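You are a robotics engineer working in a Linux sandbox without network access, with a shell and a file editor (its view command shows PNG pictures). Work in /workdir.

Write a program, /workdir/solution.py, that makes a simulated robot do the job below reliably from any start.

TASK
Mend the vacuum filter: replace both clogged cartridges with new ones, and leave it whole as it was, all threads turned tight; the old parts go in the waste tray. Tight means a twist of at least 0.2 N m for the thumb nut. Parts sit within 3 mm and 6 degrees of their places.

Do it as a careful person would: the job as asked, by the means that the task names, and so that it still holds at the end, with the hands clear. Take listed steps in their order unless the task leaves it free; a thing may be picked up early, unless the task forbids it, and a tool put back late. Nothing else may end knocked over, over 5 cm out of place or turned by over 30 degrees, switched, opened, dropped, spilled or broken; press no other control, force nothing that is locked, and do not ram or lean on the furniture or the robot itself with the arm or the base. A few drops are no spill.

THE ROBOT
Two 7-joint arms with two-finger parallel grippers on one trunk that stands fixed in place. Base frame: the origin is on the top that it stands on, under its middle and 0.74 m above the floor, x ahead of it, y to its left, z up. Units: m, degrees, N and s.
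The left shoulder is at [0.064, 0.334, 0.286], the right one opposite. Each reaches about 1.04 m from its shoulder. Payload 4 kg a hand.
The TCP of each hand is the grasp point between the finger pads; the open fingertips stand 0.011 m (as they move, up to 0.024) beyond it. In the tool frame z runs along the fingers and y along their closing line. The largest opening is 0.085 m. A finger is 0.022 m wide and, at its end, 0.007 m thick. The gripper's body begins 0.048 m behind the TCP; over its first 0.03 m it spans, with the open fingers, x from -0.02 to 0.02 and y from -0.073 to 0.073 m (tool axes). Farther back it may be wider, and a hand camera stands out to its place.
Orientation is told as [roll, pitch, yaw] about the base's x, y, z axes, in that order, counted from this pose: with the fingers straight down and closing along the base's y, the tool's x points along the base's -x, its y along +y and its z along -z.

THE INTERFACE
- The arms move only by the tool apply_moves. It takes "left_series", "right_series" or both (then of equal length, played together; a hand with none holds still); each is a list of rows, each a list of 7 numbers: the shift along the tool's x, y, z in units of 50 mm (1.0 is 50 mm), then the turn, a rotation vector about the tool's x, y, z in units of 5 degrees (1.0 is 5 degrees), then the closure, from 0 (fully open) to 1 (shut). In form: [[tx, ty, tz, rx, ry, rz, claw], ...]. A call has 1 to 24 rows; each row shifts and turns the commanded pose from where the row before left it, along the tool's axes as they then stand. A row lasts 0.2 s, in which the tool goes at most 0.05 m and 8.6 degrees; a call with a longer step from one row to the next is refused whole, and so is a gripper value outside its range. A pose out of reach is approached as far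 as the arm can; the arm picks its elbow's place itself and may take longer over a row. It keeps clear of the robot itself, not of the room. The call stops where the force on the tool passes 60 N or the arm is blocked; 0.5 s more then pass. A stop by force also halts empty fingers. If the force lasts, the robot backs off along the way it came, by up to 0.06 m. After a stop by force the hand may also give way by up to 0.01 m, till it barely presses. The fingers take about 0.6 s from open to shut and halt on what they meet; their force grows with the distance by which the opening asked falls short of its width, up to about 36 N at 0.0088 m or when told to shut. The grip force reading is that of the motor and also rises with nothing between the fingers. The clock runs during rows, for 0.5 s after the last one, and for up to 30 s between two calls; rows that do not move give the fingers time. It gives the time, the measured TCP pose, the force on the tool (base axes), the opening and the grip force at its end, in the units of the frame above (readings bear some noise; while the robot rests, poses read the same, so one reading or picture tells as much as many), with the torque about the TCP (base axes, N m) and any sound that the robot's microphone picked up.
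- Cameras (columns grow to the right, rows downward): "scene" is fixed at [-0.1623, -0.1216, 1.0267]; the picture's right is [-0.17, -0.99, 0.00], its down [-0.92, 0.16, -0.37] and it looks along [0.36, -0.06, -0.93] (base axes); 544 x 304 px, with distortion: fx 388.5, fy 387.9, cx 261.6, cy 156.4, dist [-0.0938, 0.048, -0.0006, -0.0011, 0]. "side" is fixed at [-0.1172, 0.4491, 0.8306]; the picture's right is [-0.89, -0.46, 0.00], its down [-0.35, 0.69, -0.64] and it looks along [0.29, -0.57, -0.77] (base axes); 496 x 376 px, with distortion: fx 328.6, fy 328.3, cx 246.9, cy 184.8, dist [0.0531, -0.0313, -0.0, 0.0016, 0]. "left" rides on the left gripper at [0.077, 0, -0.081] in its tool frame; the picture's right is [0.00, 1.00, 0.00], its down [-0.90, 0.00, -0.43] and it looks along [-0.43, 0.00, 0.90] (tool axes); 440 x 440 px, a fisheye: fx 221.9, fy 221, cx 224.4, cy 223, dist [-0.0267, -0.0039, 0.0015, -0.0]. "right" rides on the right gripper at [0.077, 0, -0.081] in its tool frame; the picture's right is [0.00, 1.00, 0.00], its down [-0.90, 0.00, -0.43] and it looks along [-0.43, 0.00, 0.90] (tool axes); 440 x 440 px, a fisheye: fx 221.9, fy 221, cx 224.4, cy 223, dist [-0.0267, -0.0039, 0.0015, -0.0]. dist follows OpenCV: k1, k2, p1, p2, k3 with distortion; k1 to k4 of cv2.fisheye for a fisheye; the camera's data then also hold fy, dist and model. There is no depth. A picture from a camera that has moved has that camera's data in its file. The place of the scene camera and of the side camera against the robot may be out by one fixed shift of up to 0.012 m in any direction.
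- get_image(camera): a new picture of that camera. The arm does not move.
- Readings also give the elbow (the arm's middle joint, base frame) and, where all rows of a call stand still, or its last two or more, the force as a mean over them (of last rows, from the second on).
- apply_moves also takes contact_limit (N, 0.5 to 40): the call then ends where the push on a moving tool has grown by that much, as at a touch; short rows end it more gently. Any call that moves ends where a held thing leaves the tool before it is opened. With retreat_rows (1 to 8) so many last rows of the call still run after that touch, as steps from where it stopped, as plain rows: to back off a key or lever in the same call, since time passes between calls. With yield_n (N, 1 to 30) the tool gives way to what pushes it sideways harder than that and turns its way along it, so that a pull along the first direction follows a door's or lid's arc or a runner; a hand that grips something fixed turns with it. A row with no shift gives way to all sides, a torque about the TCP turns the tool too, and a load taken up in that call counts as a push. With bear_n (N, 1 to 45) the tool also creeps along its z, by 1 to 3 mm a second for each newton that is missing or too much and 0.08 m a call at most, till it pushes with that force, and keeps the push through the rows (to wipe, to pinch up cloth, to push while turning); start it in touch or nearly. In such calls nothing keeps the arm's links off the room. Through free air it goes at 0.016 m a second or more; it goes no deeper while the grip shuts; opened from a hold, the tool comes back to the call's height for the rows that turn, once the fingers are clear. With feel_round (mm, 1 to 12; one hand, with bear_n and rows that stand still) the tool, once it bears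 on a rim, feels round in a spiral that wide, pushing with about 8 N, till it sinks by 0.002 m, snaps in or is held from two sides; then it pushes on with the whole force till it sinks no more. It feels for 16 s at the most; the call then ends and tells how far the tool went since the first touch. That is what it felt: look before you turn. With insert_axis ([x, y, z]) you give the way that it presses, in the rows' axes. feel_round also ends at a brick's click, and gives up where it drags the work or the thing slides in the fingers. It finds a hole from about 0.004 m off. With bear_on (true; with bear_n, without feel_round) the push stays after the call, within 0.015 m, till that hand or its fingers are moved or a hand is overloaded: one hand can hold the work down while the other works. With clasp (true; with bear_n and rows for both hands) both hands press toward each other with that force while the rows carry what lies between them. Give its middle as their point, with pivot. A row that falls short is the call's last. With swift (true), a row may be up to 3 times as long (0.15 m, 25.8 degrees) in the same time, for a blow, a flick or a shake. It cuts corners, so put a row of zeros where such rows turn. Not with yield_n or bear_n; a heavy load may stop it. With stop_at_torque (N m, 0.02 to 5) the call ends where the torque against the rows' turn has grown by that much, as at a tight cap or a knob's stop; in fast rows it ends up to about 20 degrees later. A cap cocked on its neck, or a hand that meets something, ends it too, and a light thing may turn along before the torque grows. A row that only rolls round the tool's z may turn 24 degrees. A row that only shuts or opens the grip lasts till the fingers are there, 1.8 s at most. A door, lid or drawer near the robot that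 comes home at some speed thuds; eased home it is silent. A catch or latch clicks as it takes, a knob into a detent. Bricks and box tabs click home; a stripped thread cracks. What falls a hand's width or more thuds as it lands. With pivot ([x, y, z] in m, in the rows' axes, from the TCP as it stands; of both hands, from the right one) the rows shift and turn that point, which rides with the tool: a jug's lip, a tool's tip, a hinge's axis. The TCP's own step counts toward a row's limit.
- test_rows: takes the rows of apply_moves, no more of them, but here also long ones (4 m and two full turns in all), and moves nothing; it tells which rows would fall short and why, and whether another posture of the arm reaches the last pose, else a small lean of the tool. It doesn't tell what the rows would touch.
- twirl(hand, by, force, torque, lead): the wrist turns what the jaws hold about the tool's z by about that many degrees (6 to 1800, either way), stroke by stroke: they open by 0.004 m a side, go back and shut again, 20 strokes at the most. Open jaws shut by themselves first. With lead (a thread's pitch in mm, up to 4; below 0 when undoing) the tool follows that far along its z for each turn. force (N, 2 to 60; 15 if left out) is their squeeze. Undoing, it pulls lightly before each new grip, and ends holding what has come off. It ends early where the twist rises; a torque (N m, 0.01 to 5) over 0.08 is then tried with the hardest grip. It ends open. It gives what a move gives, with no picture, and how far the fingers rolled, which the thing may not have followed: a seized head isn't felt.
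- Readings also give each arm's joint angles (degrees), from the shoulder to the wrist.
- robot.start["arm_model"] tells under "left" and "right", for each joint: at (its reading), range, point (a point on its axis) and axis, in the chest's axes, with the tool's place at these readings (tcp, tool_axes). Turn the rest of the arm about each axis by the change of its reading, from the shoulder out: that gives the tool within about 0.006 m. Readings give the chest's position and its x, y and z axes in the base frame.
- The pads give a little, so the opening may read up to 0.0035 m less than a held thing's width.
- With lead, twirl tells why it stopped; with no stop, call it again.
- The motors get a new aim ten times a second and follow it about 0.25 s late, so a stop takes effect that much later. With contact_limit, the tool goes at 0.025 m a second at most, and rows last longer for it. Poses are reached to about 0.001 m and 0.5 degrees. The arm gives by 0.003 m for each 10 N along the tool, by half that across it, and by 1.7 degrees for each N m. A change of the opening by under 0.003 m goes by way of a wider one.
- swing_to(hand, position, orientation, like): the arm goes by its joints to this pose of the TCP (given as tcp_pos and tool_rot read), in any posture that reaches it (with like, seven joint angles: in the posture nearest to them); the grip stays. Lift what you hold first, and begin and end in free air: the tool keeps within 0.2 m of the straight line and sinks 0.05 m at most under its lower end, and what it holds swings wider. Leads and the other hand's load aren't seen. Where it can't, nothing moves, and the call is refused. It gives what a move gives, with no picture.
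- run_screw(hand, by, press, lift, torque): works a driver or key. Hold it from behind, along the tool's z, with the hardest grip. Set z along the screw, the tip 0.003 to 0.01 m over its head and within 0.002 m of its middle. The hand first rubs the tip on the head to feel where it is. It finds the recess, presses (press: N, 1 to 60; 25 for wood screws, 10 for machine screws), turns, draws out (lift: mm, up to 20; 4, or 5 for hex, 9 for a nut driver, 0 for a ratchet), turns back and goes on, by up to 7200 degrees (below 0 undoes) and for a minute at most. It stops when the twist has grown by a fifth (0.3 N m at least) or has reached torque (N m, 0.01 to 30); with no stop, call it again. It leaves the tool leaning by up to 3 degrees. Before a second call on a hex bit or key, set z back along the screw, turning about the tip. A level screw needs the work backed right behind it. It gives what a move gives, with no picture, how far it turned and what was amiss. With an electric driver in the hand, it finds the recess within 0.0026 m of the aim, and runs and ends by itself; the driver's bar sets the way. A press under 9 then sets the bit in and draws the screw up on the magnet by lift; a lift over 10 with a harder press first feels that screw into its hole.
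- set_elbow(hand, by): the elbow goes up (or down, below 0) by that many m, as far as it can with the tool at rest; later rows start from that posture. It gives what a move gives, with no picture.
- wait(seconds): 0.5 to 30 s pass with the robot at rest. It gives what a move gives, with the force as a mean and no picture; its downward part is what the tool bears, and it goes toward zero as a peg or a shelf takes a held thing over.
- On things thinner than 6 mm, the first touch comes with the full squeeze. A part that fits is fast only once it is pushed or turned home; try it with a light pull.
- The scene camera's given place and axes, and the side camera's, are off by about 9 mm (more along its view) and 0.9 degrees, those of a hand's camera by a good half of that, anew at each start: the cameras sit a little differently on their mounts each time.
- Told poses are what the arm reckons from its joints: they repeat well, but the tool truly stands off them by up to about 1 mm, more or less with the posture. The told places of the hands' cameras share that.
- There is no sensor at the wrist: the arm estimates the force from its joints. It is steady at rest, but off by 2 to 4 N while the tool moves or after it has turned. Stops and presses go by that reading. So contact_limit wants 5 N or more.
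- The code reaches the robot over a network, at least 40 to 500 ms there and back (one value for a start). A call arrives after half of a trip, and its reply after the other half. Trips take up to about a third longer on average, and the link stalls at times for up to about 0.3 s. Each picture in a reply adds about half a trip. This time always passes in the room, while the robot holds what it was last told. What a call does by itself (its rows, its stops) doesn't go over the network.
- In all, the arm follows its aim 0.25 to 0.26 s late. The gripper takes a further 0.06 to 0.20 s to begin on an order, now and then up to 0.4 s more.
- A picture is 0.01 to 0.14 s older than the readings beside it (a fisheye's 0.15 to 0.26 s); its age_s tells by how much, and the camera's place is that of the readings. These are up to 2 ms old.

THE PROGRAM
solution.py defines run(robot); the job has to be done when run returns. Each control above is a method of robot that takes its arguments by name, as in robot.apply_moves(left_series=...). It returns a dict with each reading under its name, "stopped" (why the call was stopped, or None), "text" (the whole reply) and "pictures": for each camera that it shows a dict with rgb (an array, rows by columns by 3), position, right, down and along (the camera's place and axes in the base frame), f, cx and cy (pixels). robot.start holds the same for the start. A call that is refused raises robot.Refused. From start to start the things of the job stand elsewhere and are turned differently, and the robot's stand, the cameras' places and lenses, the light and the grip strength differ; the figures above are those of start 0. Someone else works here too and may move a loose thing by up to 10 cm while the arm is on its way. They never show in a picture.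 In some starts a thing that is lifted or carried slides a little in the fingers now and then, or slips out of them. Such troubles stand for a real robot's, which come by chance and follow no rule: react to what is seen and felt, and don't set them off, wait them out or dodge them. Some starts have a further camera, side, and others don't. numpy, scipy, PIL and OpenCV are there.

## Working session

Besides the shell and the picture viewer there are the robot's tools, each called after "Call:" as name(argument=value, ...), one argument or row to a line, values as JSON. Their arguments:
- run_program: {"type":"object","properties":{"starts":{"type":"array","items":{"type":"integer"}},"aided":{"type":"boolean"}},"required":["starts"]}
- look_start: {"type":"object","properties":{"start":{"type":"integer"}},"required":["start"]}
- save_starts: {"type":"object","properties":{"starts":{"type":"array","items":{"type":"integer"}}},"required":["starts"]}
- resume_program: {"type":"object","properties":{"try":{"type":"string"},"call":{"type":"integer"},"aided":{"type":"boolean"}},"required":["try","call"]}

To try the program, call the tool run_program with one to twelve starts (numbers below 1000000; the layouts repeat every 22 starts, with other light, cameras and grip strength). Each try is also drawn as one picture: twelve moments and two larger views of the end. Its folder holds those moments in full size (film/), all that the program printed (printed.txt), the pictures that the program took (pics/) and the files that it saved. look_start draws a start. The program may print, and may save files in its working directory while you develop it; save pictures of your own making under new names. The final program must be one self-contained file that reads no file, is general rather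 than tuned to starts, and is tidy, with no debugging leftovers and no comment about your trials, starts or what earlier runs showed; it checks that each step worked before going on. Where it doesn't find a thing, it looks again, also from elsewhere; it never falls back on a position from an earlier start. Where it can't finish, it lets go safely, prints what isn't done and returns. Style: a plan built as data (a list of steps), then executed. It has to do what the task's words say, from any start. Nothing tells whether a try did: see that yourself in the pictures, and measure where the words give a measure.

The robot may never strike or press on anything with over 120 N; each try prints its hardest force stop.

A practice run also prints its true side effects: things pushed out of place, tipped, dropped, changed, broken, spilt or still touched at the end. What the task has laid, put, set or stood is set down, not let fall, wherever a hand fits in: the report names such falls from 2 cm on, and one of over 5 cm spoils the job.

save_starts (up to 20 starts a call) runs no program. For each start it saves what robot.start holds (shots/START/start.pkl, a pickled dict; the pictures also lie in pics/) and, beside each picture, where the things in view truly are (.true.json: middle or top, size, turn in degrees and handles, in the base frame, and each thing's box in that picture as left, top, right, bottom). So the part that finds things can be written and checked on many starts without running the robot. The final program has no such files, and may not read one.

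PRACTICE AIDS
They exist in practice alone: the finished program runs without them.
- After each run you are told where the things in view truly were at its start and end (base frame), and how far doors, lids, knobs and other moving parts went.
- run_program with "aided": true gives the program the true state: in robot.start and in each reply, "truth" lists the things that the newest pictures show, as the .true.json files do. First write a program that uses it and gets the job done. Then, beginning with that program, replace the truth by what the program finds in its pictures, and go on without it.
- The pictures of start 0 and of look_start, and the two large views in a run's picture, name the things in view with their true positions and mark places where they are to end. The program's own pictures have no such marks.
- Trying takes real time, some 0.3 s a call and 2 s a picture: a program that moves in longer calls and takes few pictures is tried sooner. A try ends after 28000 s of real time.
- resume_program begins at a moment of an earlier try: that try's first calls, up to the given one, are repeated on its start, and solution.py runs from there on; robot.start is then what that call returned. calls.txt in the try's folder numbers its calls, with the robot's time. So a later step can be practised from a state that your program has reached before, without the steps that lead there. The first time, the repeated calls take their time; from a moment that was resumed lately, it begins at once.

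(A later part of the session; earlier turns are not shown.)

```bash
cd /workdir; cat src/p3* src/p4*
```

```text
# ---------------------------------------------------------------- reach and clearance

POST = [rod((0, 0, 0), (0, 0, 0.09), 0.052),
        Solid(Pose((-0.015, 0, 0.095)), (0.172, 0.058, 0.04), 0.01),
        rod((-0.008, 0, 0.1), (-0.17, 0, 0.76), 0.022),
        Solid(Pose((-0.12, 0, 0.82)), (0.14, 0.16, 0.14))]
SELF_GAP = 0.008
BLOCKED = 100.0
WAITING_BEARING = 100
SIGHT = 0.56


def tool_axes(heading, lean=0.0):
    """Fingers down, with the camera toward heading; a lean above 0 tips the fingers toward it."""
    heading, lean = np.broadcast_arrays(np.radians(heading), np.radians(lean))
    out = np.stack([np.cos(heading), np.sin(heading), 0 * heading], -1)
    c, s = np.cos(lean)[..., None], np.sin(lean)[..., None]
    return np.stack([c * out + s * Z, np.cross(out, Z), s * out - c * Z], -1)


def heading_and_lean(R):
    out = unit(np.cross(Z, R[..., 1]))
    return bearing(out), np.degrees(np.arctan2((R[..., 2] * out).sum(-1), -R[..., 2, 2]))


def hand_balls(opening):
    """Balls (x, y, z, radius) that fill the fingers, gripper, cameras and wrist, in the tool frame."""
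    half, tip = opening / 2, tip_reach(opening)
    side = np.array([[-0.006, half + 0.004, tip - 0.005, 0.005], [0.006, half + 0.004, tip - 0.005, 0.005],
                     [0, half + 0.008, tip - 0.02, 0.012], [0, half + 0.012, tip - 0.036, 0.015],
                     [0, half + 0.018, tip - 0.054, 0.02], [0, 0.034 + 0.45 * half, -0.063, 0.024],
                     [0.052, 0.024, -0.155, 0.026]])
    middle = [[0, 0, -0.085, 0.038], [0, 0, -0.125, 0.042], [0, 0, -0.165, 0.044], [0, 0, -0.205, 0.042],
              [0, 0, -0.245, 0.042], [0, 0, -0.3, 0.058], [0.08, 0, -0.088, 0.024]]
    return np.vstack([side, side * [1, -1, 1, 1], middle])


def carried(p, R, balls):
    """The middles of the balls at each of many tool poses."""
    return p[..., None, :] + np.einsum("...ij,kj->...ki", R, balls[:, :3])


def gap(solids, centres, radii):
    """The least room between the solids and each set of balls."""
    return np.min([(solid.distance(centres) - radii).min(-1) for solid in solids], 0)


def in_sight(p, R, cells, feet):
    """For many tool poses: which cells the hand's camera sees past its fingers and the arms' columns."""
    eyes = p + R @ [0.077, 0, -0.081]
    rays = cells - eyes[:, None]
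    ways = unit(rays) @ R
    seen = (ways @ [-0.43, 0, 0.9] > 0.64) & (ways[..., 0] > -0.5 * ways[..., 2]) & (length(rays) < SIGHT)
    for foot in feet:
        to_foot = (foot - eyes)[:, None, :2]
        share = np.clip((to_foot * rays[..., :2]).sum(-1) / length(rays[..., :2]) ** 2, 0, 1)
        seen &= length(share[..., None] * rays[..., :2] - to_foot) > 0.07
    return seen


class Linkage:
    """The geometry of one arm, from the model that the robot gives."""

    def __init__(self, model, chest):
        self.at, self.axes = np.array(model["at"]), unit(np.array(model["axis"]))
        self.points = np.array(model["point"]) + chest
        self.limits = np.array(model["range"])[:, 1]
        self.foot = self.points[0] * [1, 1, 0]
        self.shoulder = self.foot + Z * self.points[1, 2]
        self.upper, self.fore, self.hand = length(np.diff([*self.points[1::2], model["tcp"] + chest], axis=0))
        self.roll_sign = -np.sign(self.axes[6] @ np.array(model["tool_axes"])[:, 2])
        self.wrist_sign = np.sign(self.axes[4] @ (self.points[5] - self.points[3]))
        aside = np.sign(self.foot[1]) * WAITING_BEARING
        self.waiting_pose = Pose(self.foot + 0.36 * tool_axes(aside)[:, 0] + 0.37 * Z, tool_axes(aside))
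        self.waiting_angles = self.angles(self.waiting_pose)

    def solids(self, angles):
        """The arm as the other one has to keep clear of it."""
        moved, points, axes = Pose(), [], []
        for point, axis, change in zip(self.points, self.axes, np.array(angles) - self.at):
            points.append(moved(point))
            axes.append(moved.R @ axis)
            moved = moved * Pose(point, turn(axis, change)) * Pose(-point)
        shoulder, elbow, wrist = points[1::2]
        return [self.column(), rod(shoulder - 0.068 * axes[1], shoulder + 0.068 * axes[1], 0.05),
                rod(shoulder, elbow, 0.058), rod(elbow - 0.068 * axes[3], elbow + 0.068 * axes[3], 0.05),
                rod(elbow, wrist, 0.055), rod(wrist, wrist + (self.hand + 0.03) * unit(points[6] - wrist), 0.1)]

    def column(self):
        return rod(self.foot, self.shoulder + 0.046 * Z, 0.048)

    def posture(self, p, R):
        """For many tool poses, with the elbow up: the elbows, the wrists and the degrees to spare
        at the tightest joint."""
        wrist = p - self.hand * R[..., 2]
        span, toward = length(wrist - self.shoulder), unit(wrist - self.shoulder)
        bend = (span ** 2 - self.upper ** 2 - self.fore ** 2) / (2 * self.upper * self.fore)
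        bend = np.degrees(np.arccos(np.clip(bend, -1, 1)))
        forward = np.clip((self.upper ** 2 - self.fore ** 2 + span ** 2) / (2 * span), 0, self.upper)[..., None]
        elbow = self.shoulder + forward * toward + np.sqrt(self.upper ** 2 - forward ** 2) * unit(Z - toward * toward[..., 2:])
        nod = angle_between(wrist - elbow, R[..., 2])
        roll = bearing(np.einsum("...i,...ij->...j", wrist - elbow, R))
        aside = length((wrist - self.shoulder)[..., :2])
        spare = [self.limits[0] - 30 - abs(bearing(toward)), self.limits[3] - bend, bend - 18, (aside - 0.15) * 200,
                 self.limits[5] - nod, nod - 15, self.limits[6] - 15 - abs(roll)]
        return elbow, wrist, np.min(spare, 0)

    def angles(self, pose):
        """The joint angles that reach a tool pose with the elbow up."""
        elbow, wrist, _ = self.posture(pose.p, pose.R)
        around = bearing(wrist - self.foot)
        out = tool_axes(around)[:, 0]
        upper, fore = (np.degrees(np.arctan2(link @ out, link[2])) for link in (elbow - self.shoulder, wrist - elbow))
        hand = (turn(Z, around) @ turn(Y, fore)).T @ pose.R @ turn(Z, 180)
        wrist_angles = Rotation.from_matrix(hand).as_euler("ZYZ", degrees=True) * [self.wrist_sign, 1, -self.roll_sign]
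        return np.r_[around * np.sign(self.axes[0, 2]), upper, 0, fore - upper, wrist_angles]

    def strain(self, p, R, balls, things, robot, margin):
        """How cramped many tool poses are: 0 with room to spare, BLOCKED or more out of reach or touching."""
        elbow, wrist, spare = self.posture(p, R)
        share = np.linspace(0, 1, 6)[:, None]
        links = np.concatenate([elbow[..., None, :] + share * (end - elbow)[..., None, :]
                                for end in (wrist, self.shoulder)], -2)
        hand = carried(p, R, balls)
        gaps = ([gap([solid], hand, balls[:, 3] + 0.003) for solid in things]
                + [gap([solid], hand, balls[:, 3] + margin) for solid in robot + [self.column()]]
                + [gap(things + robot, links, 0.06 + margin)])
        want = np.maximum(1 - np.array([*np.array(gaps) / 0.025, (spare - 2) / 15]), 0)
        return (want ** 2).sum(0) + np.where(want.max(0) > 1, BLOCKED * want.max(0), 0)

    def way(self, start, goal, roll, inner, rise, haste):
        """Tool poses from start to goal. The wrist goes straight, but no nearer than inner to the arm's
        foot, and higher by rise. The hand turns early or late, by haste, and so that the last joint,
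        which reads roll, does not pass its stop."""
        ends, rests = [], []
        for pose in (start, goal):
            heading, lean = heading_and_lean(pose.R)
            wrist = pose.p - self.hand * pose.R[:, 2] - self.foot
            ends.append([length(wrist[:2]), bearing(wrist), pose.p[2], wrap(heading - bearing(wrist)), lean])
            rests.append(Rotation.from_matrix(tool_axes(heading, lean).T @ pose.R).as_rotvec())
        radius, around, height, twist, lean = np.array(ends).T
        twist[0] = roll * self.roll_sign + wrap(twist[0] - roll * self.roll_sign)

        def between(pair, share):
            return pair[0] + np.multiply.outer(share, pair[1] - pair[0])

        def arch(share):
            return np.minimum(2.5 * np.sin(np.pi * share), 1)

        fine, swing = np.linspace(0, 1, 200), np.radians(np.clip(abs(around[1] - around[0]), 1, 150))
        straight = radius.prod() * np.sin(swing) / (radius[0] * np.sin(fine * swing) + radius[1] * np.sin((1 - fine) * swing))
        least = np.minimum(straight, inner)
        track = np.maximum(straight, least + arch(fine) * (inner - least))[:, None] * tool_axes(between(around, fine))[..., 0]
        gone = np.r_[0, np.cumsum(length(np.diff(track, axis=0)) + 1e-5)]
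        share = np.linspace(0, 1, 33)
        track = np.column_stack([np.interp(share * gone[-1], gone, column) for column in track.T])
        R = tool_axes(bearing(track) + between(twist, share ** haste), between(lean, share ** haste))
        R = R @ Rotation.from_rotvec(between(rests, share)).as_matrix()
        p = self.foot + track + self.hand * R[..., 2]
        p[:, 2] = between(height, share) + rise * arch(share)
        return p, R


def stations(p, R, stride, swing):
    """Evenly spaced poses along a way, at most stride apart and turned by swing; the first is its start."""
    turns = Rotation.from_matrix(R)
    steps = (turns[:-1].inv() * turns[1:]).as_rotvec(degrees=True)
    effort = np.r_[0, np.cumsum(np.maximum(length(np.diff(p, axis=0)) / stride, length(steps) / swing) + 1e-6)]
    at = np.interp(np.linspace(0, effort[-1], int(np.ceil(effort[-1])) + 1), effort, np.arange(len(p)))
    index = np.minimum(at.astype(int), len(p) - 2)
    return [Pose(p[i] + share * (p[i + 1] - p[i]), R[i] @ turn(steps[i], share)) for i, share in zip(index, at - index)]


def rows_along(p, R, claw, stride):
    """Rows for apply_moves that follow the poses."""
    poses = stations(p, R, stride, 8.4)
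    moves = [a.inverse() * b for a, b in zip(poses, poses[1:])]
    return [np.r_[move.p / 0.05, Rotation.from_matrix(move.R).as_rotvec(degrees=True) / 5, claw].tolist() for move in moves]


# ---------------------------------------------------------------- the arms

WIDE_OPEN = 0.085
GRIP_SLACK = 0.006
TOUCH = 6.0
NOTCH = 5


class Mishap(Exception):
    """Something went otherwise than meant; the step may be tried again from where things stand."""


class Refusal(Mishap):
    """The robot refused a call, and nothing moved."""


class Arm:
    """One arm's controls. load is the thing in its fingers."""

    def __init__(self, robot, side, readings):
        self.robot, self.side, self.readings = robot, side, readings
        self.linkage = Linkage(robot.start["arm_model"][side], np.array(robot.start["chest position"]))
        self.claw, self.mount, self.load = 0.0, None, None

    def read(self, name):
        return np.array(self.readings[f"{self.side}_{name}"])

    @property
    def pose(self):
        return Pose(self.read("tcp_pos"), Rotation.from_euler("xyz", self.read("tool_rot"), degrees=True).as_matrix() @ FINGERS_DOWN)

    def call(self, control, **arguments):
        try:
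            reply = getattr(self.robot, control)(**arguments)
        except self.robot.Refused as refusal:
            raise Refusal(f"{control} was refused: {refusal}") from refusal
        self.readings.update(reply)
        if self.load and self.read("opening") < self.load.width - GRIP_SLACK:
            thing = self.let_go()
            thing.lose(missed=False)
            raise Mishap(f"{thing.name} slipped out of the fingers")
        return reply

    def play(self, rows, **limits):
        """Run the rows; tell whether one of the limits ended them."""
        for first in range(0, len(rows), 24):
            stopped = self.call("apply_moves", **{f"{self.side}_series": rows[first:first + 24]}, **limits)["stopped"]
            if stopped and not limits:
                raise Mishap(f"the {self.side} arm was stopped: {stopped}")
            if stopped:
                return True
        return False

    def still(self, count=1):
        return [[0.0] * 6 + [self.claw]] * count

    def line(self, goal, stride=0.03, **limits):
        here = self.pose
        return self.play(rows_along(np.array([here.p, goal.p]), np.array([here.R, goal.R]), self.claw, stride), **limits)

    def swing(self, goal):
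        """Go to a near pose by the joints, which keeps the elbow up; or straight, if that is refused."""
        orientation = Rotation.from_matrix(goal.R @ FINGERS_DOWN).as_euler("xyz", degrees=True)
        try:
            stopped = self.call("swing_to", hand=self.side, position=goal.p.tolist(), orientation=orientation.tolist(),
                                like=self.linkage.angles(goal).tolist())["stopped"]
        except Refusal:
            stopped = self.line(goal)
        if stopped:
            raise Mishap(f"the {self.side} arm was stopped: {stopped}")

    def roll(self, by, lead=0.0):
        """Turn the hand clockwise about its own axis, and follow a thread of that lead."""
        count = int(np.ceil(abs(by) / 22))
        self.play([[0, 0, by / count / 360 * lead / 0.05, 0, 0, by / count / 5, self.claw] for _ in range(count)])

    def settle(self, goal):
        """Go straight to goal, then halve what error is left: the joints overshoot in tiny steps."""
        if length(goal.p - self.pose.p) > 0.0015 or angle_between(goal.R.T, self.pose.R.T).max() > 1:
            self.line(goal, 0.012 if self.load else 0.03)
        for _ in range(3):
            here = self.pose
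            error = np.r_[goal.p - here.p, Rotation.from_matrix(goal.R @ here.R.T).as_rotvec(degrees=True)]
            if length(error[:3]) > 0.0005 or length(error[3:]) > 0.4:
                self.line(here.nudged(error / 2))

    def feel_down(self, height, stride):
        """Go straight down to a height; tell whether something is in the way. The force reading is
        rough, so a touch counts only when it is felt twice at one place."""
        touch = None
        for _ in range(8):
            if not self.line(self.pose.at_height(height), stride, contact_limit=TOUCH):
                return False
            if touch is not None and abs(self.pose.p[2] - touch) < 0.0006:
                break
            touch = self.pose.p[2]
        return True

    def feel_round(self):
        """Let the held part find its seat, from where it touches."""
        self.play(self.still(5), bear_n=8, feel_round=4)

    def open_to(self, opening):
        self.claw = float(np.clip(1 - opening / WIDE_OPEN, 0, 1))
        self.play(self.still(2))

    def take_up(self, thing):
        """Shut the fingers on a thing, which they centre between them."""
        self.open_to(0.0)
        if abs(self.read("opening") - thing.width) > GRIP_SLACK:
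            self.open_to(thing.gape)
            thing.lose()
            raise Mishap(f"the fingers did not find {thing.name}")
        thing.put(thing.pose, self)
        thing.local.p[1] = 0.0
        self.load, thing.fallen, thing.berth, thing.misses = thing, False, 0, []

    def let_go(self, bearer=None):
        thing, self.load = self.load, None
        thing.put(thing.pose, bearer)
        return thing

    def twirl(self, by, **settings):
        """Turn a nut; tell how far the fingers rolled, and why they stopped if they did."""
        reply = self.call("twirl", hand=self.side, by=by, lead=float(np.sign(by)) * 1000 * PITCH, **settings)
        self.claw = float(1 - self.read("opening") / WIDE_OPEN)
        return reply["fingers rolled"], reply["stopped"] or ""

    def notch(self):
        """Turn the hand a little clockwise; tell the torque against that."""
        self.roll(NOTCH)
        return self.call("wait", seconds=0.5)[f"{self.side}_ft_torque"][2]

    def snap(self):
        self.call("wait", seconds=0.5)
        picture = self.call("get_image", camera=self.side)["pictures"][self.side]
        return View(dict(picture, side=self.side), self.pose, self.read("opening"), self.mount)
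```

```bash
cd /workdir; cat src/p5* src/p7*
```

```text
# ---------------------------------------------------------------- what is known of the bench

AREA = ((-0.1, 0.5), (-0.6, 0.6))
GOOD_MATCH, FAIR_MATCH = 0.55, 0.3
MOVED = 0.008
FINGER_ROOM = 0.022

# Spots on a bearer (None for the bench), and what speaks against each.
Places = namedtuple("Places", "bearer spots cost")


class Thing:
    """A thing and where it is. local is its pose on what bears it: a thing, an arm or the bench (None).
    It is lost while its place isn't known, fallen while it may lie any way up, slid while it may sit
    askew in the fingers, and settled once it has been put down and checked. gape is how wide the
    fingers open for it, berth how much it matters to keep other things away from it, and misses
    are the places where it was sought in vain."""

    def __init__(self, name, kind, slot):
        self.name, self.kind, self.slot = name, kind, slot
        self.round, self.width, self.height = len(kind.yaws) == 1, kind.size[1], kind.size[2]
        self.on, self.local = None, None
        self.lost, self.fallen, self.slid, self.settled = True, False, False, False
        self.gape, self.berth, self.misses = self.width + FINGER_ROOM, 2 * (kind is FRESH), []

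    def put(self, pose, on=None):
        self.on, self.local = on, on.pose.inverse() * pose if on else pose
        self.lost = False

    def lose(self, fallen=True, missed=True):
        """Note that it has left the place where it was thought to be."""
        self.put(self.pose)
        self.lost, self.settled = True, False
        self.fallen |= fallen
        if missed and self.slot:
            self.misses.append(self.middle)

    @property
    def pose(self):
        return self.on.pose * self.local if self.on else self.local

    @property
    def middle(self):
        return self.pose(self.height / 2 * Z)

    @property
    def axis(self):
        """The way that it is round about, or else its long side."""
        return self.pose.R[:, 2 if self.round else 0]

    def solids(self):
        return [solid.moved(self.pose) for solid in self.kind.body]

    def levels(self):
        """The heights of its lowest and highest points."""
        heights = np.vstack([solid.points() for solid in self.solids()])[:, 2]
        return heights.min(), heights.max()

    def balls(self, grip):
        """Balls that fill it, in the frame of a tool that holds it at the pose grip."""
        if self.round:
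            middles, radius = corners([0], [0], (self.height / 4, self.height * 3 / 4)), np.hypot(self.width / 2, self.height / 4)
        else:
            middles, radius = corners(np.linspace(-0.46, 0.46, 12) * self.kind.size[0], [0], [self.height / 2]), 0.64 * self.width
        return np.c_[grip(middles), np.full(len(middles), radius)]

    def twins(self, pose):
        """A pose, and the one turned end for end if that is the same for this thing."""
        if self.kind in (NUT, BOWL):
            return [pose]
        return [pose, pose * (Pose(self.height * Z, turn(Y, 180)) if self.round else flat(0, 0, 180))]

    def rests(self):
        """The ways in which it may be resting."""
        return [Rest(0, self.kind.outline, 0), *self.kind.rests * self.fallen]

    def rest_at(self, pose):
        return min([*self.rests(), *self.kind.rests], key=lambda rest: abs(rest.tilt - pose.tilt))

    def attitudes(self, rest):
        """Its poses when it rests in that way, with its middle over the origin."""
        if not rest.tilt:
            return [flat(0, 0, yaw) for yaw in self.kind.yaws]
        tipped = Pose(R=turn(Y, rest.tilt)) * Pose(-self.height / 2 * Z)
        if rest.tilt == 180:
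            return [tipped.shifted(self.height / 2 * Z)]
        return [flat(0, 0, yaw, self.width / 2) * tipped for yaw in range(0, 360, 15)]


class Bench:
    def __init__(self, stand):
        self.things = {name: Thing(name, *entry) for name, entry in INVENTORY.items()}
        self.manifold, self.leaflet, self.tray = (self.things[name] for name in ("manifold", "leaflet", "tray"))
        self.stand, self.wall = stand, 0.42
        for thing in self.things.values():
            if thing.slot and thing.kind is not FRESH:
                self.seat(thing)

    def seat(self, thing, height=None):
        thing.on, thing.local, thing.lost = self.manifold, Pose([thing.slot.x, 0, height or thing.slot.home]), False

    def others(self, but=None):
        """The things that stand at known places."""
        return [thing for thing in self.things.values() if thing is not but and not thing.lost
                and not isinstance(thing.on, Arm) and not (thing.on and thing.on.lost)]

    def solids(self, but=None):
        return [solid for thing in self.others(but) for solid in thing.solids()]

    def room(self):
        """The bench top, and the bounds to keep within: the wall behind the leaflet, and more
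        distance from it beside the bench, where no camera has checked."""
        return [Solid(Pose(-Z), (4, 4, 2)), Solid(Pose((self.wall + 1) * X), (2, 4, 4)), Solid(Pose(-1.3 * X), (2, 4, 4)),
                *(Solid(Pose([max(self.wall - 0.065, 0.385) + 1, side * 1.4, 0]), (2, 2, 4)) for side in ENDS)]

    def top(self):
        """The space over the part of the bench that lies between the arms' feet and the wall."""
        return standing((self.wall - 0.04, 0.68, 0.2), x=self.wall / 2 - 0.02)

    def model(self, thing, pose):
        """A thing's outline; the manifold's includes its nuts and yoke, and is hidden by its cartridges."""
        riders = [part for part in self.things.values() if part.on is thing is self.manifold and part.kind is not BOWL]
        return thing.rest_at(pose).outline + [
            Piece(part.local(piece.points), piece.shade if part.kind in (NUT, YOKE) else None) for part in riders
            for piece in (part.kind.outline if part.kind is not FRESH else CLOGGED.outline)]

    def blockers(self, thing):
        """The solids of other things that may hide a thing; the bowls are clear."""
        return [solid for other in self.others(thing) if other.kind is not BOWL and not other.on is thing is self.manifold
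                for solid in other.solids()]

    def bare(self, view, thing):
        """The view, where it shows the bare bench or the thing."""
        return view.without([solid.points() for solid in self.stand + self.blockers(thing)])

    def lookalikes(self, thing):
        """The pieces of other things that could be taken for a thing."""
        return [other.pose(piece.points) for other in self.others(thing) if not other.on is thing is self.manifold
                for piece in other.kind.outline if piece.shade == thing.kind.outline[-1].shade]

    def single_out(self, view, thing, pose=None):
        """The view without what could hide a thing, were it at pose, or be taken for it."""
        if not pose and (thing.on is self.manifold or isinstance(thing.on, Arm)):
            return view.without([solid.points() for solid in POST[:3]])
        targets = (pose or thing.pose)(corners(*np.outer(thing.kind.size[:2], (-0.4, 0, 0.4)), [min(thing.height / 2, 0.03)]))
        rays = targets + np.arange(0.01, 0.3, 0.004)[:, None, None] * unit(view.eye - targets)
        in_front = [solid for solid in self.blockers(thing) if solid.distance(rays).min() < 0.002]
        return view.without(self.lookalikes(thing) + [solid.points() for solid in self.stand + in_front])

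    def measure(self, view, thing):
        return fit([self.single_out(view, thing)], self.model(thing, thing.pose), thing.pose, SLIDE_AND_TURN)

    def guesses(self, view, thing, within):
        """Likely poses of a thing on the bench; after a fall also on the manifold."""
        tiles = grid(*AREA, TILE)
        tiles = tiles[length(tiles - view.eye) < 0.68]
        if thing.local:
            tiles = tiles[length((tiles - thing.middle)[:, :2]) < within + 0.7 * TILE]
        grounds, guesses = [(self.bare(view, thing), tiles)], []
        if thing.fallen:
            guesses += [thing.pose] * (not thing.lost)
            grounds.append((view, self.manifold.pose(corners((-0.06, 0, 0.06), [0], [0.03]))))
        plain = view.without(self.lookalikes(thing))
        for (bare, tiles), rest in itertools.product(grounds, thing.rests()):
            attitudes = thing.attitudes(rest)
            guesses += scan(plain, bare, [piece for piece in self.model(thing, attitudes[0]) if piece.shade], attitudes, tiles)
        return guesses

    def candidates(self, view, thing, within, least):
        """Fits of a thing to what a view shows on the bench, within some distance of where it was."""
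        propped = thing.fallen and not thing.round
        freedom, reaches = (ANY_WAY, (14, 10, 8, 6, 4, 3, 2)) if propped else (SLIDE_AND_TURN, (6, 4, 3, 2))
        for guess in self.guesses(view, thing, within):
            found = fit([self.single_out(view, thing, guess)], self.model(thing, guess), guess, freedom, reaches, not view.calibrated)
            middle = found.pose(thing.height / 2 * Z)
            near = not thing.local or length((middle - thing.middle)[:2]) < within
            misses = sum(length(middle - miss) < 0.012 for miss in thing.misses)
            if near and found.seen > 0.5 and found.match * min(found.seen / 0.8, 1) > least + 0.2 * misses:
                yield found

    def detect(self, view, thing, within=np.inf, least=GOOD_MATCH):
        """Search a view for a thing; note its place if it shows."""
        fits = list(self.candidates(view, thing, within, least))
        if not fits:
            return False
        pose = max(fits, key=lambda found: found.match * found.seen + thing.rest_at(found.pose).bonus).pose
        if thing.local:
            pose = max(thing.twins(pose), key=lambda twin: twin.R[:, 2 * thing.round] @ thing.pose.R[:, 2 * thing.round])
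        in_tray = thing.slot and not self.tray.lost and standing(TRAY.size).moved(self.tray.pose).distance(pose(thing.height / 2 * Z)) < 0.005
        thing.put(*((pose.shifted(TRAY_FLOOR * Z), self.tray) if in_tray else (pose,)))
        return True

    def notice(self, view):
        """Follow any thing that the view shows to have been moved; tell which."""
        moved = []
        for thing in self.others():
            distance = length(thing.middle - view.eye)
            if thing.on or distance > 0.5:
                continue
            before, found, blur = thing.pose, self.measure(view, thing), max(MOVED, 0.04 * distance)
            gone = found.seen > 0.6 and (found.match < FAIR_MATCH or length(found.pose.p - before.p) > blur)
            if gone and self.detect(view, thing, 0.12, max(GOOD_MATCH, found.match - 0.02)) and length(thing.pose.p - before.p) > blur:
                moved.append(thing.name)
        return moved

    def sight(self, view, thing):
        """Take a thing's exact place from a close view of it."""
        middle, axis, found = thing.middle, thing.pose.R[:, 2], self.measure(view, thing)
        if found.seen < 0.15:
            return
        doubtful = thing.fallen or found.match < GOOD_MATCH
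        if not (doubtful and any(self.detect(view, thing, within) for within in (0.03, 0.12))):
            if found.match < FAIR_MATCH:
                thing.lose(fallen=False)
                raise Mishap(f"{thing.name} is not where it was")
            thing.put(found.pose, thing.on)
        if length(thing.middle - middle) > MOVED or angle_between(thing.pose.R[:, 2], axis) > 25:
            raise Mishap(f"{thing.name} has been moved")

    def in_hand(self, view, thing):
        """Where a view shows a held thing, if it is at the height that it should have."""
        ahead = np.cross(Z, view.tool.R[:, 1])
        freedom = np.array([[*ahead * 0.02, 0, 0, 0]]) if thing.round else SLIDE_AND_TURN
        return fit([self.single_out(view, thing)], thing.kind.outline, thing.pose, freedom, (12, 8, 5, 3, 2))

    def places(self, thing, bearer):
        """Where the foot of a thing could go on a bearer."""
        if bearer is self.manifold:
            return Places(bearer, bearer.pose([[thing.slot.x, 0, thing.slot.home]]), np.zeros(1))
        if bearer is self.tray:
            return Places(bearer, bearer.pose(corners((-0.04, 0.04), (-0.018, 0, 0.018), [TRAY_FLOOR])), np.zeros(6))
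        spots = grid((0.02, self.wall - 0.06), (-0.32, 0.32), 0.016)
        taken = self.stand + self.solids(thing) + [standing(TRAY.size).moved(self.tray.pose)]
        spots = spots[gap(taken, spots[:, None] + 0.01 * Z, 0) > thing.width / 2 + 0.008]
        crowding = sum(other.berth * np.maximum(1 - length(spots - other.middle) / 0.2, 0) for other in self.others(thing))
        return Places(None, spots, 3 * length(spots - thing.middle * [1, 1, 0]) + crowding)


# ---------------------------------------------------------------- the plan

TRIES = 8

PLAN = [
    ("draw the hands in", Job.draw_in),
    ("find the filter", Job.find, "manifold"),
    ("find the leaflet", Job.find, "leaflet"),
    ("check the right hand's camera", Job.calibrate, "right"),
    ("find a new cartridge", Job.find, "new cartridge 1"),
    ("find the other new cartridge", Job.find, "new cartridge 2"),
    ("find the waste tray", Job.find, "tray"),
    ("check the left hand's camera", Job.calibrate, "left"),
    ("unscrew the first thumb nut", Job.move, "nut 1", "bench"),
    ("unscrew the second thumb nut", Job.move, "nut 2", "bench"),
    ("lift off the yoke", Job.move, "yoke", "bench"),
    ("lift off the first bowl", Job.move, "bowl 1", "bench"),
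    ("lift off the second bowl", Job.move, "bowl 2", "bench"),
    ("put the first clogged cartridge in the tray", Job.move, "old cartridge 1", "tray"),
    ("put the second clogged cartridge in the tray", Job.move, "old cartridge 2", "tray"),
    ("fit the first new cartridge", Job.move, "new cartridge 1", "manifold"),
    ("fit the second new cartridge", Job.move, "new cartridge 2", "manifold"),
    ("put the first bowl back", Job.move, "bowl 1", "manifold"),
    ("put the second bowl back", Job.move, "bowl 2", "manifold"),
    ("put the yoke back", Job.move, "yoke", "manifold"),
    ("screw the first thumb nut on", Job.move, "nut 1", "manifold"),
    ("screw the second thumb nut on", Job.move, "nut 2", "manifold"),
    ("tighten the second thumb nut", Job.tighten, "nut 2"),
    ("tighten the first thumb nut", Job.tighten, "nut 1"),
    ("look the filter over", Job.inspect),
]


def attempt(job, title, action, *arguments):
    """Do one step, going on from where things stand after each mishap; tell whether it got done."""
    for _ in range(TRIES):
        try:
            job.find_lost()
            action(job, *arguments)
            return True
        except Mishap as mishap:
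            print(f"{title}: {mishap}")
    return False


def run(robot):
    job = Job(robot)
    for n, step in enumerate(PLAN):
        if not attempt(job, *step):
            job.give_up()
            print("Not done: " + "; ".join(title for title, *_ in PLAN[n:]))
            return
    print("Not done: " + "; ".join(job.doubts) if job.doubts else "The filter is mended.")
```

```bash
cd /workdir; sed -n 1,300p src/p6*
```

```text
# ---------------------------------------------------------------- the job

HEADINGS = np.arange(0.0, 360.0, 15.0)
LEANS, MOST_LEAN = range(-50, 61, 10), 65
TRAVEL_HEIGHT, LOOKOUT_HEIGHT = 0.2, 0.34
HUBS = np.array([[0.22, 0.12, 0.26], [0.2, 0.0, 0.24], [0.2, -0.12, 0.24], [0.24, 0.2, 0.34], [0.22, 0.0, 0.36]])
LOOKOUTS = 10
SLIDE = 0.014
HEMMED_IN = 12
NUT_HOLD, LIGHT_GRIP = 0.028, 0.0225
STROKE, LAST_STROKE, LAST_TURN = 170, 130, 1.1 * PITCH
TIGHT, FIRM, AMPLE, LOBE = 0.25, 0.3, 0.9, 0.0011


class Job:
    """The actions of the plan. One arm works at a time; the other waits beside the bench."""

    def __init__(self, robot):
        readings = dict(robot.start)
        self.arms = [Arm(robot, side, readings) for side in ("right", "left")]
        self.bench = Bench(POST[:3] + [arm.linkage.column() for arm in self.arms])
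        self.survey, self.doubts = [], []

    # -- getting about

    def strain(self, arm, p, R, balls, but=None, margin=SELF_GAP):
        """How cramped tool poses are for an arm, while the other one waits."""
        other = self.arms[arm is self.arms[0]]
        waiting = other.linkage.solids(other.read("joint angles") if arm is self.arm else other.linkage.waiting_angles)
        return arm.linkage.strain(p, R, balls, self.bench.room() + self.bench.solids(but), POST + waiting, margin)

    def rise(self, height=TRAVEL_HEIGHT):
        if self.arm.pose.p[2] < height - 0.005:
            self.arm.line(self.arm.pose.at_height(height), 0.015 if self.arm.load else 0.03)

    def way(self, start, goal, roll):
        """Poses along the freest of several direct ways, or None if all are blocked."""
        arm = self.arm
        balls = hand_balls(WIDE_OPEN * (1 - arm.claw))
        if arm.load:
            balls = np.vstack([hand_balls(arm.load.width), arm.load.balls(arm.load.local)])
        detours = itertools.product((0.26, 0.21, 0.31, 0.38), (0, 0.05, 0.12), (1, 0.4, 2.5))
        p, R = map(np.array, zip(*(arm.linkage.way(start, goal, roll, *detour) for detour in detours)))
        strain = self.strain(arm, p, R, balls, margin=0.0)
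        best = np.argmin(strain.mean(1) + strain.max(1) + 3 * length(np.diff(p, axis=1)).sum(1))
        if strain[best].max() >= max(BLOCKED, 1.1 * strain[best, 0]):
            return None
        narrow = self.strain(arm, p[best], R[best], balls + [0, 0, 0, 0.035], margin=0.0) >= BLOCKED
        narrow = np.convolve(narrow, np.ones(4))[2:-2] > 0
        return stations(p[best], R[best], np.where(narrow, 0.06, 0.16), np.where(narrow, 25, 70))[1:]

    def route(self, goal):
        """Poses that lead to goal: directly, or else by way of a hub over the open bench."""
        arm, linkage, roll = self.arm, self.arm.linkage, self.arm.read("joint angles")[6]
        direct = self.way(arm.pose, goal, roll)
        if direct:
            return direct
        for twist, hub in itertools.product((0, 90, -90), HUBS * [1, np.sign(linkage.foot[1]), 1]):
            hub = Pose(hub, tool_axes(bearing(hub - linkage.foot) + twist))
            there = self.way(arm.pose, hub, roll)
            onward = there and self.way(hub, goal, twist * linkage.roll_sign)
            if onward:
                return there + onward
        raise Mishap(f"the {arm.side} hand has no free way")

    def travel(self, goal):
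        """Lift the hand clear and bring it to goal."""
        arm = self.arm
        self.rise()
        for pose in self.route(goal):
            arm.swing(pose)
        if length(arm.pose.p - goal.p) > 0.006 or angle_between(arm.pose.R.T, goal.R.T).max() > 3:
            raise Mishap(f"the {arm.side} hand fell short of its goal")

    def use(self, arm):
        """Give the work to an arm, once the other has gone to wait beside the bench."""
        if arm is not self.arm:
            self.travel(self.arm.linkage.waiting_pose)
            self.arm = arm

    def draw_in(self):
        for arm in self.arms:
            self.arm, foot = arm, arm.linkage.foot
            self.rise(0.38)
            arm.line(Pose(foot + 0.24 * unit((arm.pose.p - foot) * [1, 1, 0]) + 0.38 * Z, arm.pose.R))
        self.use(self.arms[0])

    # -- looking

    def look(self):
        """Take a picture; check in it that a held yoke has not slid, and that nothing has been moved."""
        view, load = self.arm.snap(), self.arm.load
        if load and load.kind is YOKE:
            found = self.bench.in_hand(view, load)
            load.slid |= found.match < FAIR_MATCH or length(found.pose.p - load.pose.p) > 0.0025
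            if not load.slid:
                load.put(found.pose, self.arm)
        if load:
            view = view.without([solid.points() for solid in load.solids()])
        moved = self.bench.notice(view) if view.calibrated else []
        if moved:
            raise Mishap(f"{' and '.join(moved)} has been moved")
        return view

    def look_over(self, cells, doubt, used):
        """Look from the unused lookout that shows most of the doubtful cells of the bench."""
        radius, around, twist = corners((0.26, 0.33, 0.4, 0.48), range(-120, 121, 15), range(-150, 151, 30)).T
        R, choices = tool_axes(around + twist), []
        for arm in [self.arm] if self.arm.load else self.arms:
            p = arm.linkage.foot + radius[:, None] * tool_axes(around)[..., 0] + LOOKOUT_HEIGHT * Z
            gain = in_sight(p, R, cells, [other.linkage.foot for other in self.arms]) @ doubt
            gain *= (1.0 if arm is self.arm else 0.6) / (1 + self.strain(arm, p, R, hand_balls(WIDE_OPEN))) ** 2
            for view in used:
                gain[(length(p - view.tool.p) < 0.06) & (angle_between(R[..., 0], view.tool.R[:, 0]) < 40)] = 0
            choices.append((gain.max(), arm, Pose(p[gain.argmax()], R[gain.argmax()])))
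        _, arm, lookout = max(choices, key=lambda choice: choice[0])
        self.use(arm)
        self.travel(lookout)
        if arm.claw and not arm.load:
            arm.open_to(WIDE_OPEN)
        return self.look()

    def find(self, name):
        """Search for a thing from one lookout after another. One that has gone missing is sought
        in ever wider circles, and after a while also as if it had fallen over."""
        bench, thing = self.bench, self.bench.things[name]
        cells, new = grid(*AREA, 0.04), thing.local is None
        near, spread = (0.2 * X, 0.5) if new else (thing.middle * [1, 1, 0], 0.1)
        doubt = np.exp(-length(cells - near) / spread) * (gap(bench.solids() + bench.stand + bench.room()[1:2], cells[:, None], 0) > 0.01)
        views = self.survey if new else []
        for n in range(len(views) + LOOKOUTS):
            if n == len(views):
                views.append(self.look_over(cells, doubt, views))
            thing.fallen |= n > 2 and not new and bool(thing.slot)
            if any(bench.detect(view, thing, np.inf if new else 0.12 + 0.05 * n) for view in ([views[n]] if new else views[::-1])):
                if new and thing is bench.leaflet:
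                    bench.wall = thing.solids()[0].points()[:, 0].max()
                return
            view = bench.bare(views[n], thing)
            doubt[view.shows(view.project(cells)) & (length(cells - view.eye) < SIGHT)] *= 0.2
        thing.misses = []
        raise Mishap(f"{name} is nowhere to be seen")

    def find_lost(self):
        """Find what has gone missing. A part that fell from right over its slot is first felt for there."""
        bench = self.bench
        for thing in bench.things.values():
            if not (thing.lost and thing.local):
                continue
            if thing.fallen and not thing.misses and length((bench.places(thing, bench.manifold).spots[0] - thing.middle)[:2]) < 0.01:
                bench.seat(thing, STUD_TOP if thing.kind is NUT else None)
            else:
                self.find(thing.name)

    def calibrate(self, side):
        """Learn how a hand's camera sits, from three views round the filter."""
        arm, manifold, views = self.arms[side == "left"], self.bench.manifold, []
        self.use(arm)
        centre, shifts = manifold.pose.p, grid((-0.1, 0.1), (-0.1, 0.1), 0.02)
        for twist, height in ((100, 0.2), (0, 0.26), (-100, 0.2)):
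            R = tool_axes(np.full(len(shifts), bearing(centre - arm.linkage.foot) + twist * arm.linkage.roll_sign))
            p = centre - 0.03 * R[..., 0] + height * Z + shifts
            best = np.argmin(self.strain(arm, p, R, hand_balls(WIDE_OPEN)) + 10 * length(shifts))
            self.travel(Pose(p[best], R[best]))
            views.append(arm.snap())
        model = self.bench.model(manifold, manifold.pose)
        pose = fit(views, model, manifold.pose, SLIDE_AND_TURN, (16, 12, 8, 5, 3, 2, 2), fit_mount=True).pose
        checks = [fit([view], model, pose, SLIDE_AND_TURN, (3, 2)) for view in views]
        if any(check.match < 0.45 or length(check.pose.p - pose.p) > 0.002 for check in checks):
            manifold.lost = True
            raise Mishap("the views of the filter do not agree")
        arm.mount = views[0].mount
        manifold.put(pose)
        self.survey = [View(view.picture, view.tool, WIDE_OPEN, arm.mount) if view.picture["side"] == side else view
                       for view in self.survey]

    # -- choosing how to hold and where to set down

    def grasps(self, thing, lean):
        """Tool poses that hold a thing near its middle. The fingertips stay short of its underside,
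        and of its far side, on which it may be stood."""
        erect = abs(thing.pose.tilt - 90) > 45
        headings = HEADINGS if thing.round and erect else bearing(thing.axis) + np.array([0, 180])
        tall, long = (thing.height, thing.width) if erect else (thing.width, thing.height)
        tips = corners((-0.011, 0.011), [0], [tip_reach(thing.width)]) @ tool_axes(0, lean).T
        up = max(0.017 if erect else 0.004, 0.004 - tall / 2 - tips[:, 2].min())
        back = np.sign(lean) * max(0.005 - long / 2 + abs(tips[:, 0]).max(), 0)
        return thing.middle + up * Z - back * tool_axes(headings)[..., 0], tool_axes(headings, lean)

    def setting(self, arm, thing, grip, places, like):
        """The cost and the tool pose, turned much like the axes like, to set a thing that is held at grip
        down on one of the places. If the hand can't lean far enough to set it upright, it is left tipped
        by a quarter turn or two, so that it can be taken up aslant from there."""
        bench, mounting = self.bench, places.bearer is self.bench.manifold
        lean = min((np.degrees(np.arctan2(twin.R[0, 2], -twin.R[2, 2])) for twin in thing.twins(grip)), key=abs)
        if mounting and abs(lean) > 5:
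            return np.inf, None
        quarters, side = np.ceil((abs(lean) - MOST_LEAN) / 90), np.sign(lean)
        headings = heading_and_lean(like)[0] + HEADINGS
        if mounting and not thing.round:
            headings = np.array([bench.manifold.pose.yaw - bearing(tool_axes(0, lean) @ grip.R[:, 0])])
        spot, heading = np.indices((len(places.spots), len(headings))).reshape(2, -1)
        R = tool_axes(headings, lean - 90 * quarters * side)[heading]
        p = places.spots[spot] + (thing.width if quarters == 1 else thing.height) / 2 * Z - R @ grip(thing.height / 2 * Z)
        cost = places.cost[spot] + angle_between(R[..., 1], like[:, 1]) / 300 + BLOCKED * (arm.linkage.posture(p, R)[2] < 2)
        if mounting and thing.kind is NUT:
            cost += self.turning_cost(arm, thing, headings)[heading]
        if not mounting:
            balls = thing.balls(grip)
            centres = carried(p, R, balls)
            room = gap(bench.solids(thing) + bench.stand, centres, balls[:, 3])
            cost += 2 * np.maximum(1 - room / 0.05, 0) ** 2 + BLOCKED * (room < 0.008)
            if not places.bearer:
                cost += BLOCKED * (bench.top().distance(centres).max(-1) > 0)
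        few = np.argsort(cost)[:1200]
        p, R, balls = p[few], R[few], hand_balls(thing.gape)
        cost = cost[few] + self.column_strain(arm, p, R, balls, thing)
        if quarters:
            aslant = [tool_axes(headings[heading[few]] + 90 * (1 + end), 45 * side * end) for end in ENDS]
            cost += 25 * quarters + np.min([self.column_strain(arm, p, axes, balls, thing) for axes in aslant], 0)
        return cost.min(), Pose(p[cost.argmin()], R[cost.argmin()])

    def stopovers(self, thing, places):
        """Spots on the bench from which the best suited hand can bring a thing on to the places."""
        free = self.bench.places(thing, None)
        if not places.bearer:
            return free
        hold, options = max(thing.height / 2 + 0.017, 0.028) * Z, []
        for arm, lean, heading in itertools.product(self.arms, LEANS if thing.round else [0], [0] if thing.round else [0, 180]):
            grip = Pose(hold, tool_axes(heading, lean)).inverse()
            options.append((self.setting(arm, thing, grip, places, arm.pose.R)[0] + abs(lean) / 20, arm, lean))
        _, arm, lean = min(options, key=lambda option: option[0])
        p, balls = free.spots + hold, hand_balls(thing.gape)
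        strains = [self.column_strain(arm, p, tool_axes(np.full(len(p), heading), lean), balls, thing) for heading in HEADINGS[::3]]
        return free._replace(cost=free.cost + np.min(strains, 0))

    def column_strain(self, arm, p, R, balls, but=None):
        """The worst strain on the way straight down to each pose."""
        return np.max([self.strain(arm, p + share * (TRAVEL_HEIGHT - p[:, 2:]) * Z, R, balls, but) for share in (0, 0.4, 1)], 0)

    def room_to_turn(self, arm, nut, headings):
        """How far a hand can turn on a nut's stud from each heading: clockwise, and counter-clockwise."""
        p = self.bench.manifold.pose([nut.slot.x, 0, nut.slot.home + NUT_HOLD])
        ahead, twists, balls = bearing(p - arm.linkage.foot), np.arange(-160, 161, 10), hand_balls(nut.gape)
        strain = self.column_strain(arm, np.tile(p, (len(twists), 1)), tool_axes(ahead + twists), balls, nut)
        strain[[0, -1]] = BLOCKED
        stops = twists[strain >= BLOCKED] - np.clip(wrap(headings - ahead), -160, 160)[..., None]
        return np.array([np.where(way * stops >= 0, way * stops, 320).min(-1) for way in (-1, 1)]).clip(10) - 10

    def turning_cost(self, arm, nut, headings):
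        return 400 / (self.room_to_turn(arm, nut, headings).sum(0) + 1)

    def holds(self, thing):
        """Ways to take hold of a thing, as (cost, arm, grasp), the easiest first."""
        options = []
        for arm, lean in itertools.product(self.arms, LEANS if thing.round and not self.screwed(thing) else [0]):
            p, R = self.grasps(thing, lean)
            cost = self.column_strain(arm, p, R, hand_balls(thing.gape), thing) + abs(lean) / 20
            cost += angle_between(R[..., 1], arm.pose.R[:, 1]) / 600 if arm is self.arm else 0.8
            if self.screwed(thing):
                cost += self.turning_cost(arm, thing, HEADINGS)
            options += [(cost[n], arm, Pose(p[n], R[n])) for n in np.argsort(cost)[:2 if len(p) == 2 else 1]]
        return sorted(options, key=lambda option: option[0])

    def choose(self, thing, places):
        """The arm and the grasp that bring a thing to one of the places most easily, or None."""
        choice, least = None, BLOCKED
        for cost, arm, grasp in self.holds(thing):
            if cost < least:
                cost += self.setting(arm, thing, grasp.inverse() * thing.pose, places, grasp.R)[0]
                if cost < least:
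                    choice, least = (arm, grasp), cost
        return choice

    # -- handling

    def screwed(self, thing):
        return thing.kind is NUT and thing.on is self.bench.manifold

    def reach(self, thing, arm, grasp):
        """Bring the open fingers round a thing, taking its place anew from high up and from close by."""
        self.use(arm)
        self.rise()
        arm.open_to(thing.gape)
        self.travel(grasp.at_height(TRAVEL_HEIGHT))
        hover = min(thing.levels()[1] + 0.045, TRAVEL_HEIGHT)
        for stage in range(2):
            before = thing.pose
            self.bench.sight(self.look(), thing.on if thing.on is self.bench.manifold else thing)
            erect = thing.round and abs(before.tilt - 90) > 45
            grasp = grasp.shifted(thing.pose.p - before.p) if erect else thing.pose * before.inverse() * grasp
            arm.settle(grasp.at_height(hover))
        if arm.feel_down(grasp.p[2], 0.004):
            if thing.fallen:
                thing.lose()
            raise Mishap(f"the fingers met something on the way down to {thing.name}")
        arm.settle(grasp)
        if length(arm.pose.p - grasp.p) > 0.0025:
            raise Mishap(f"the {arm.side} hand fell short of {thing.name}")
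```

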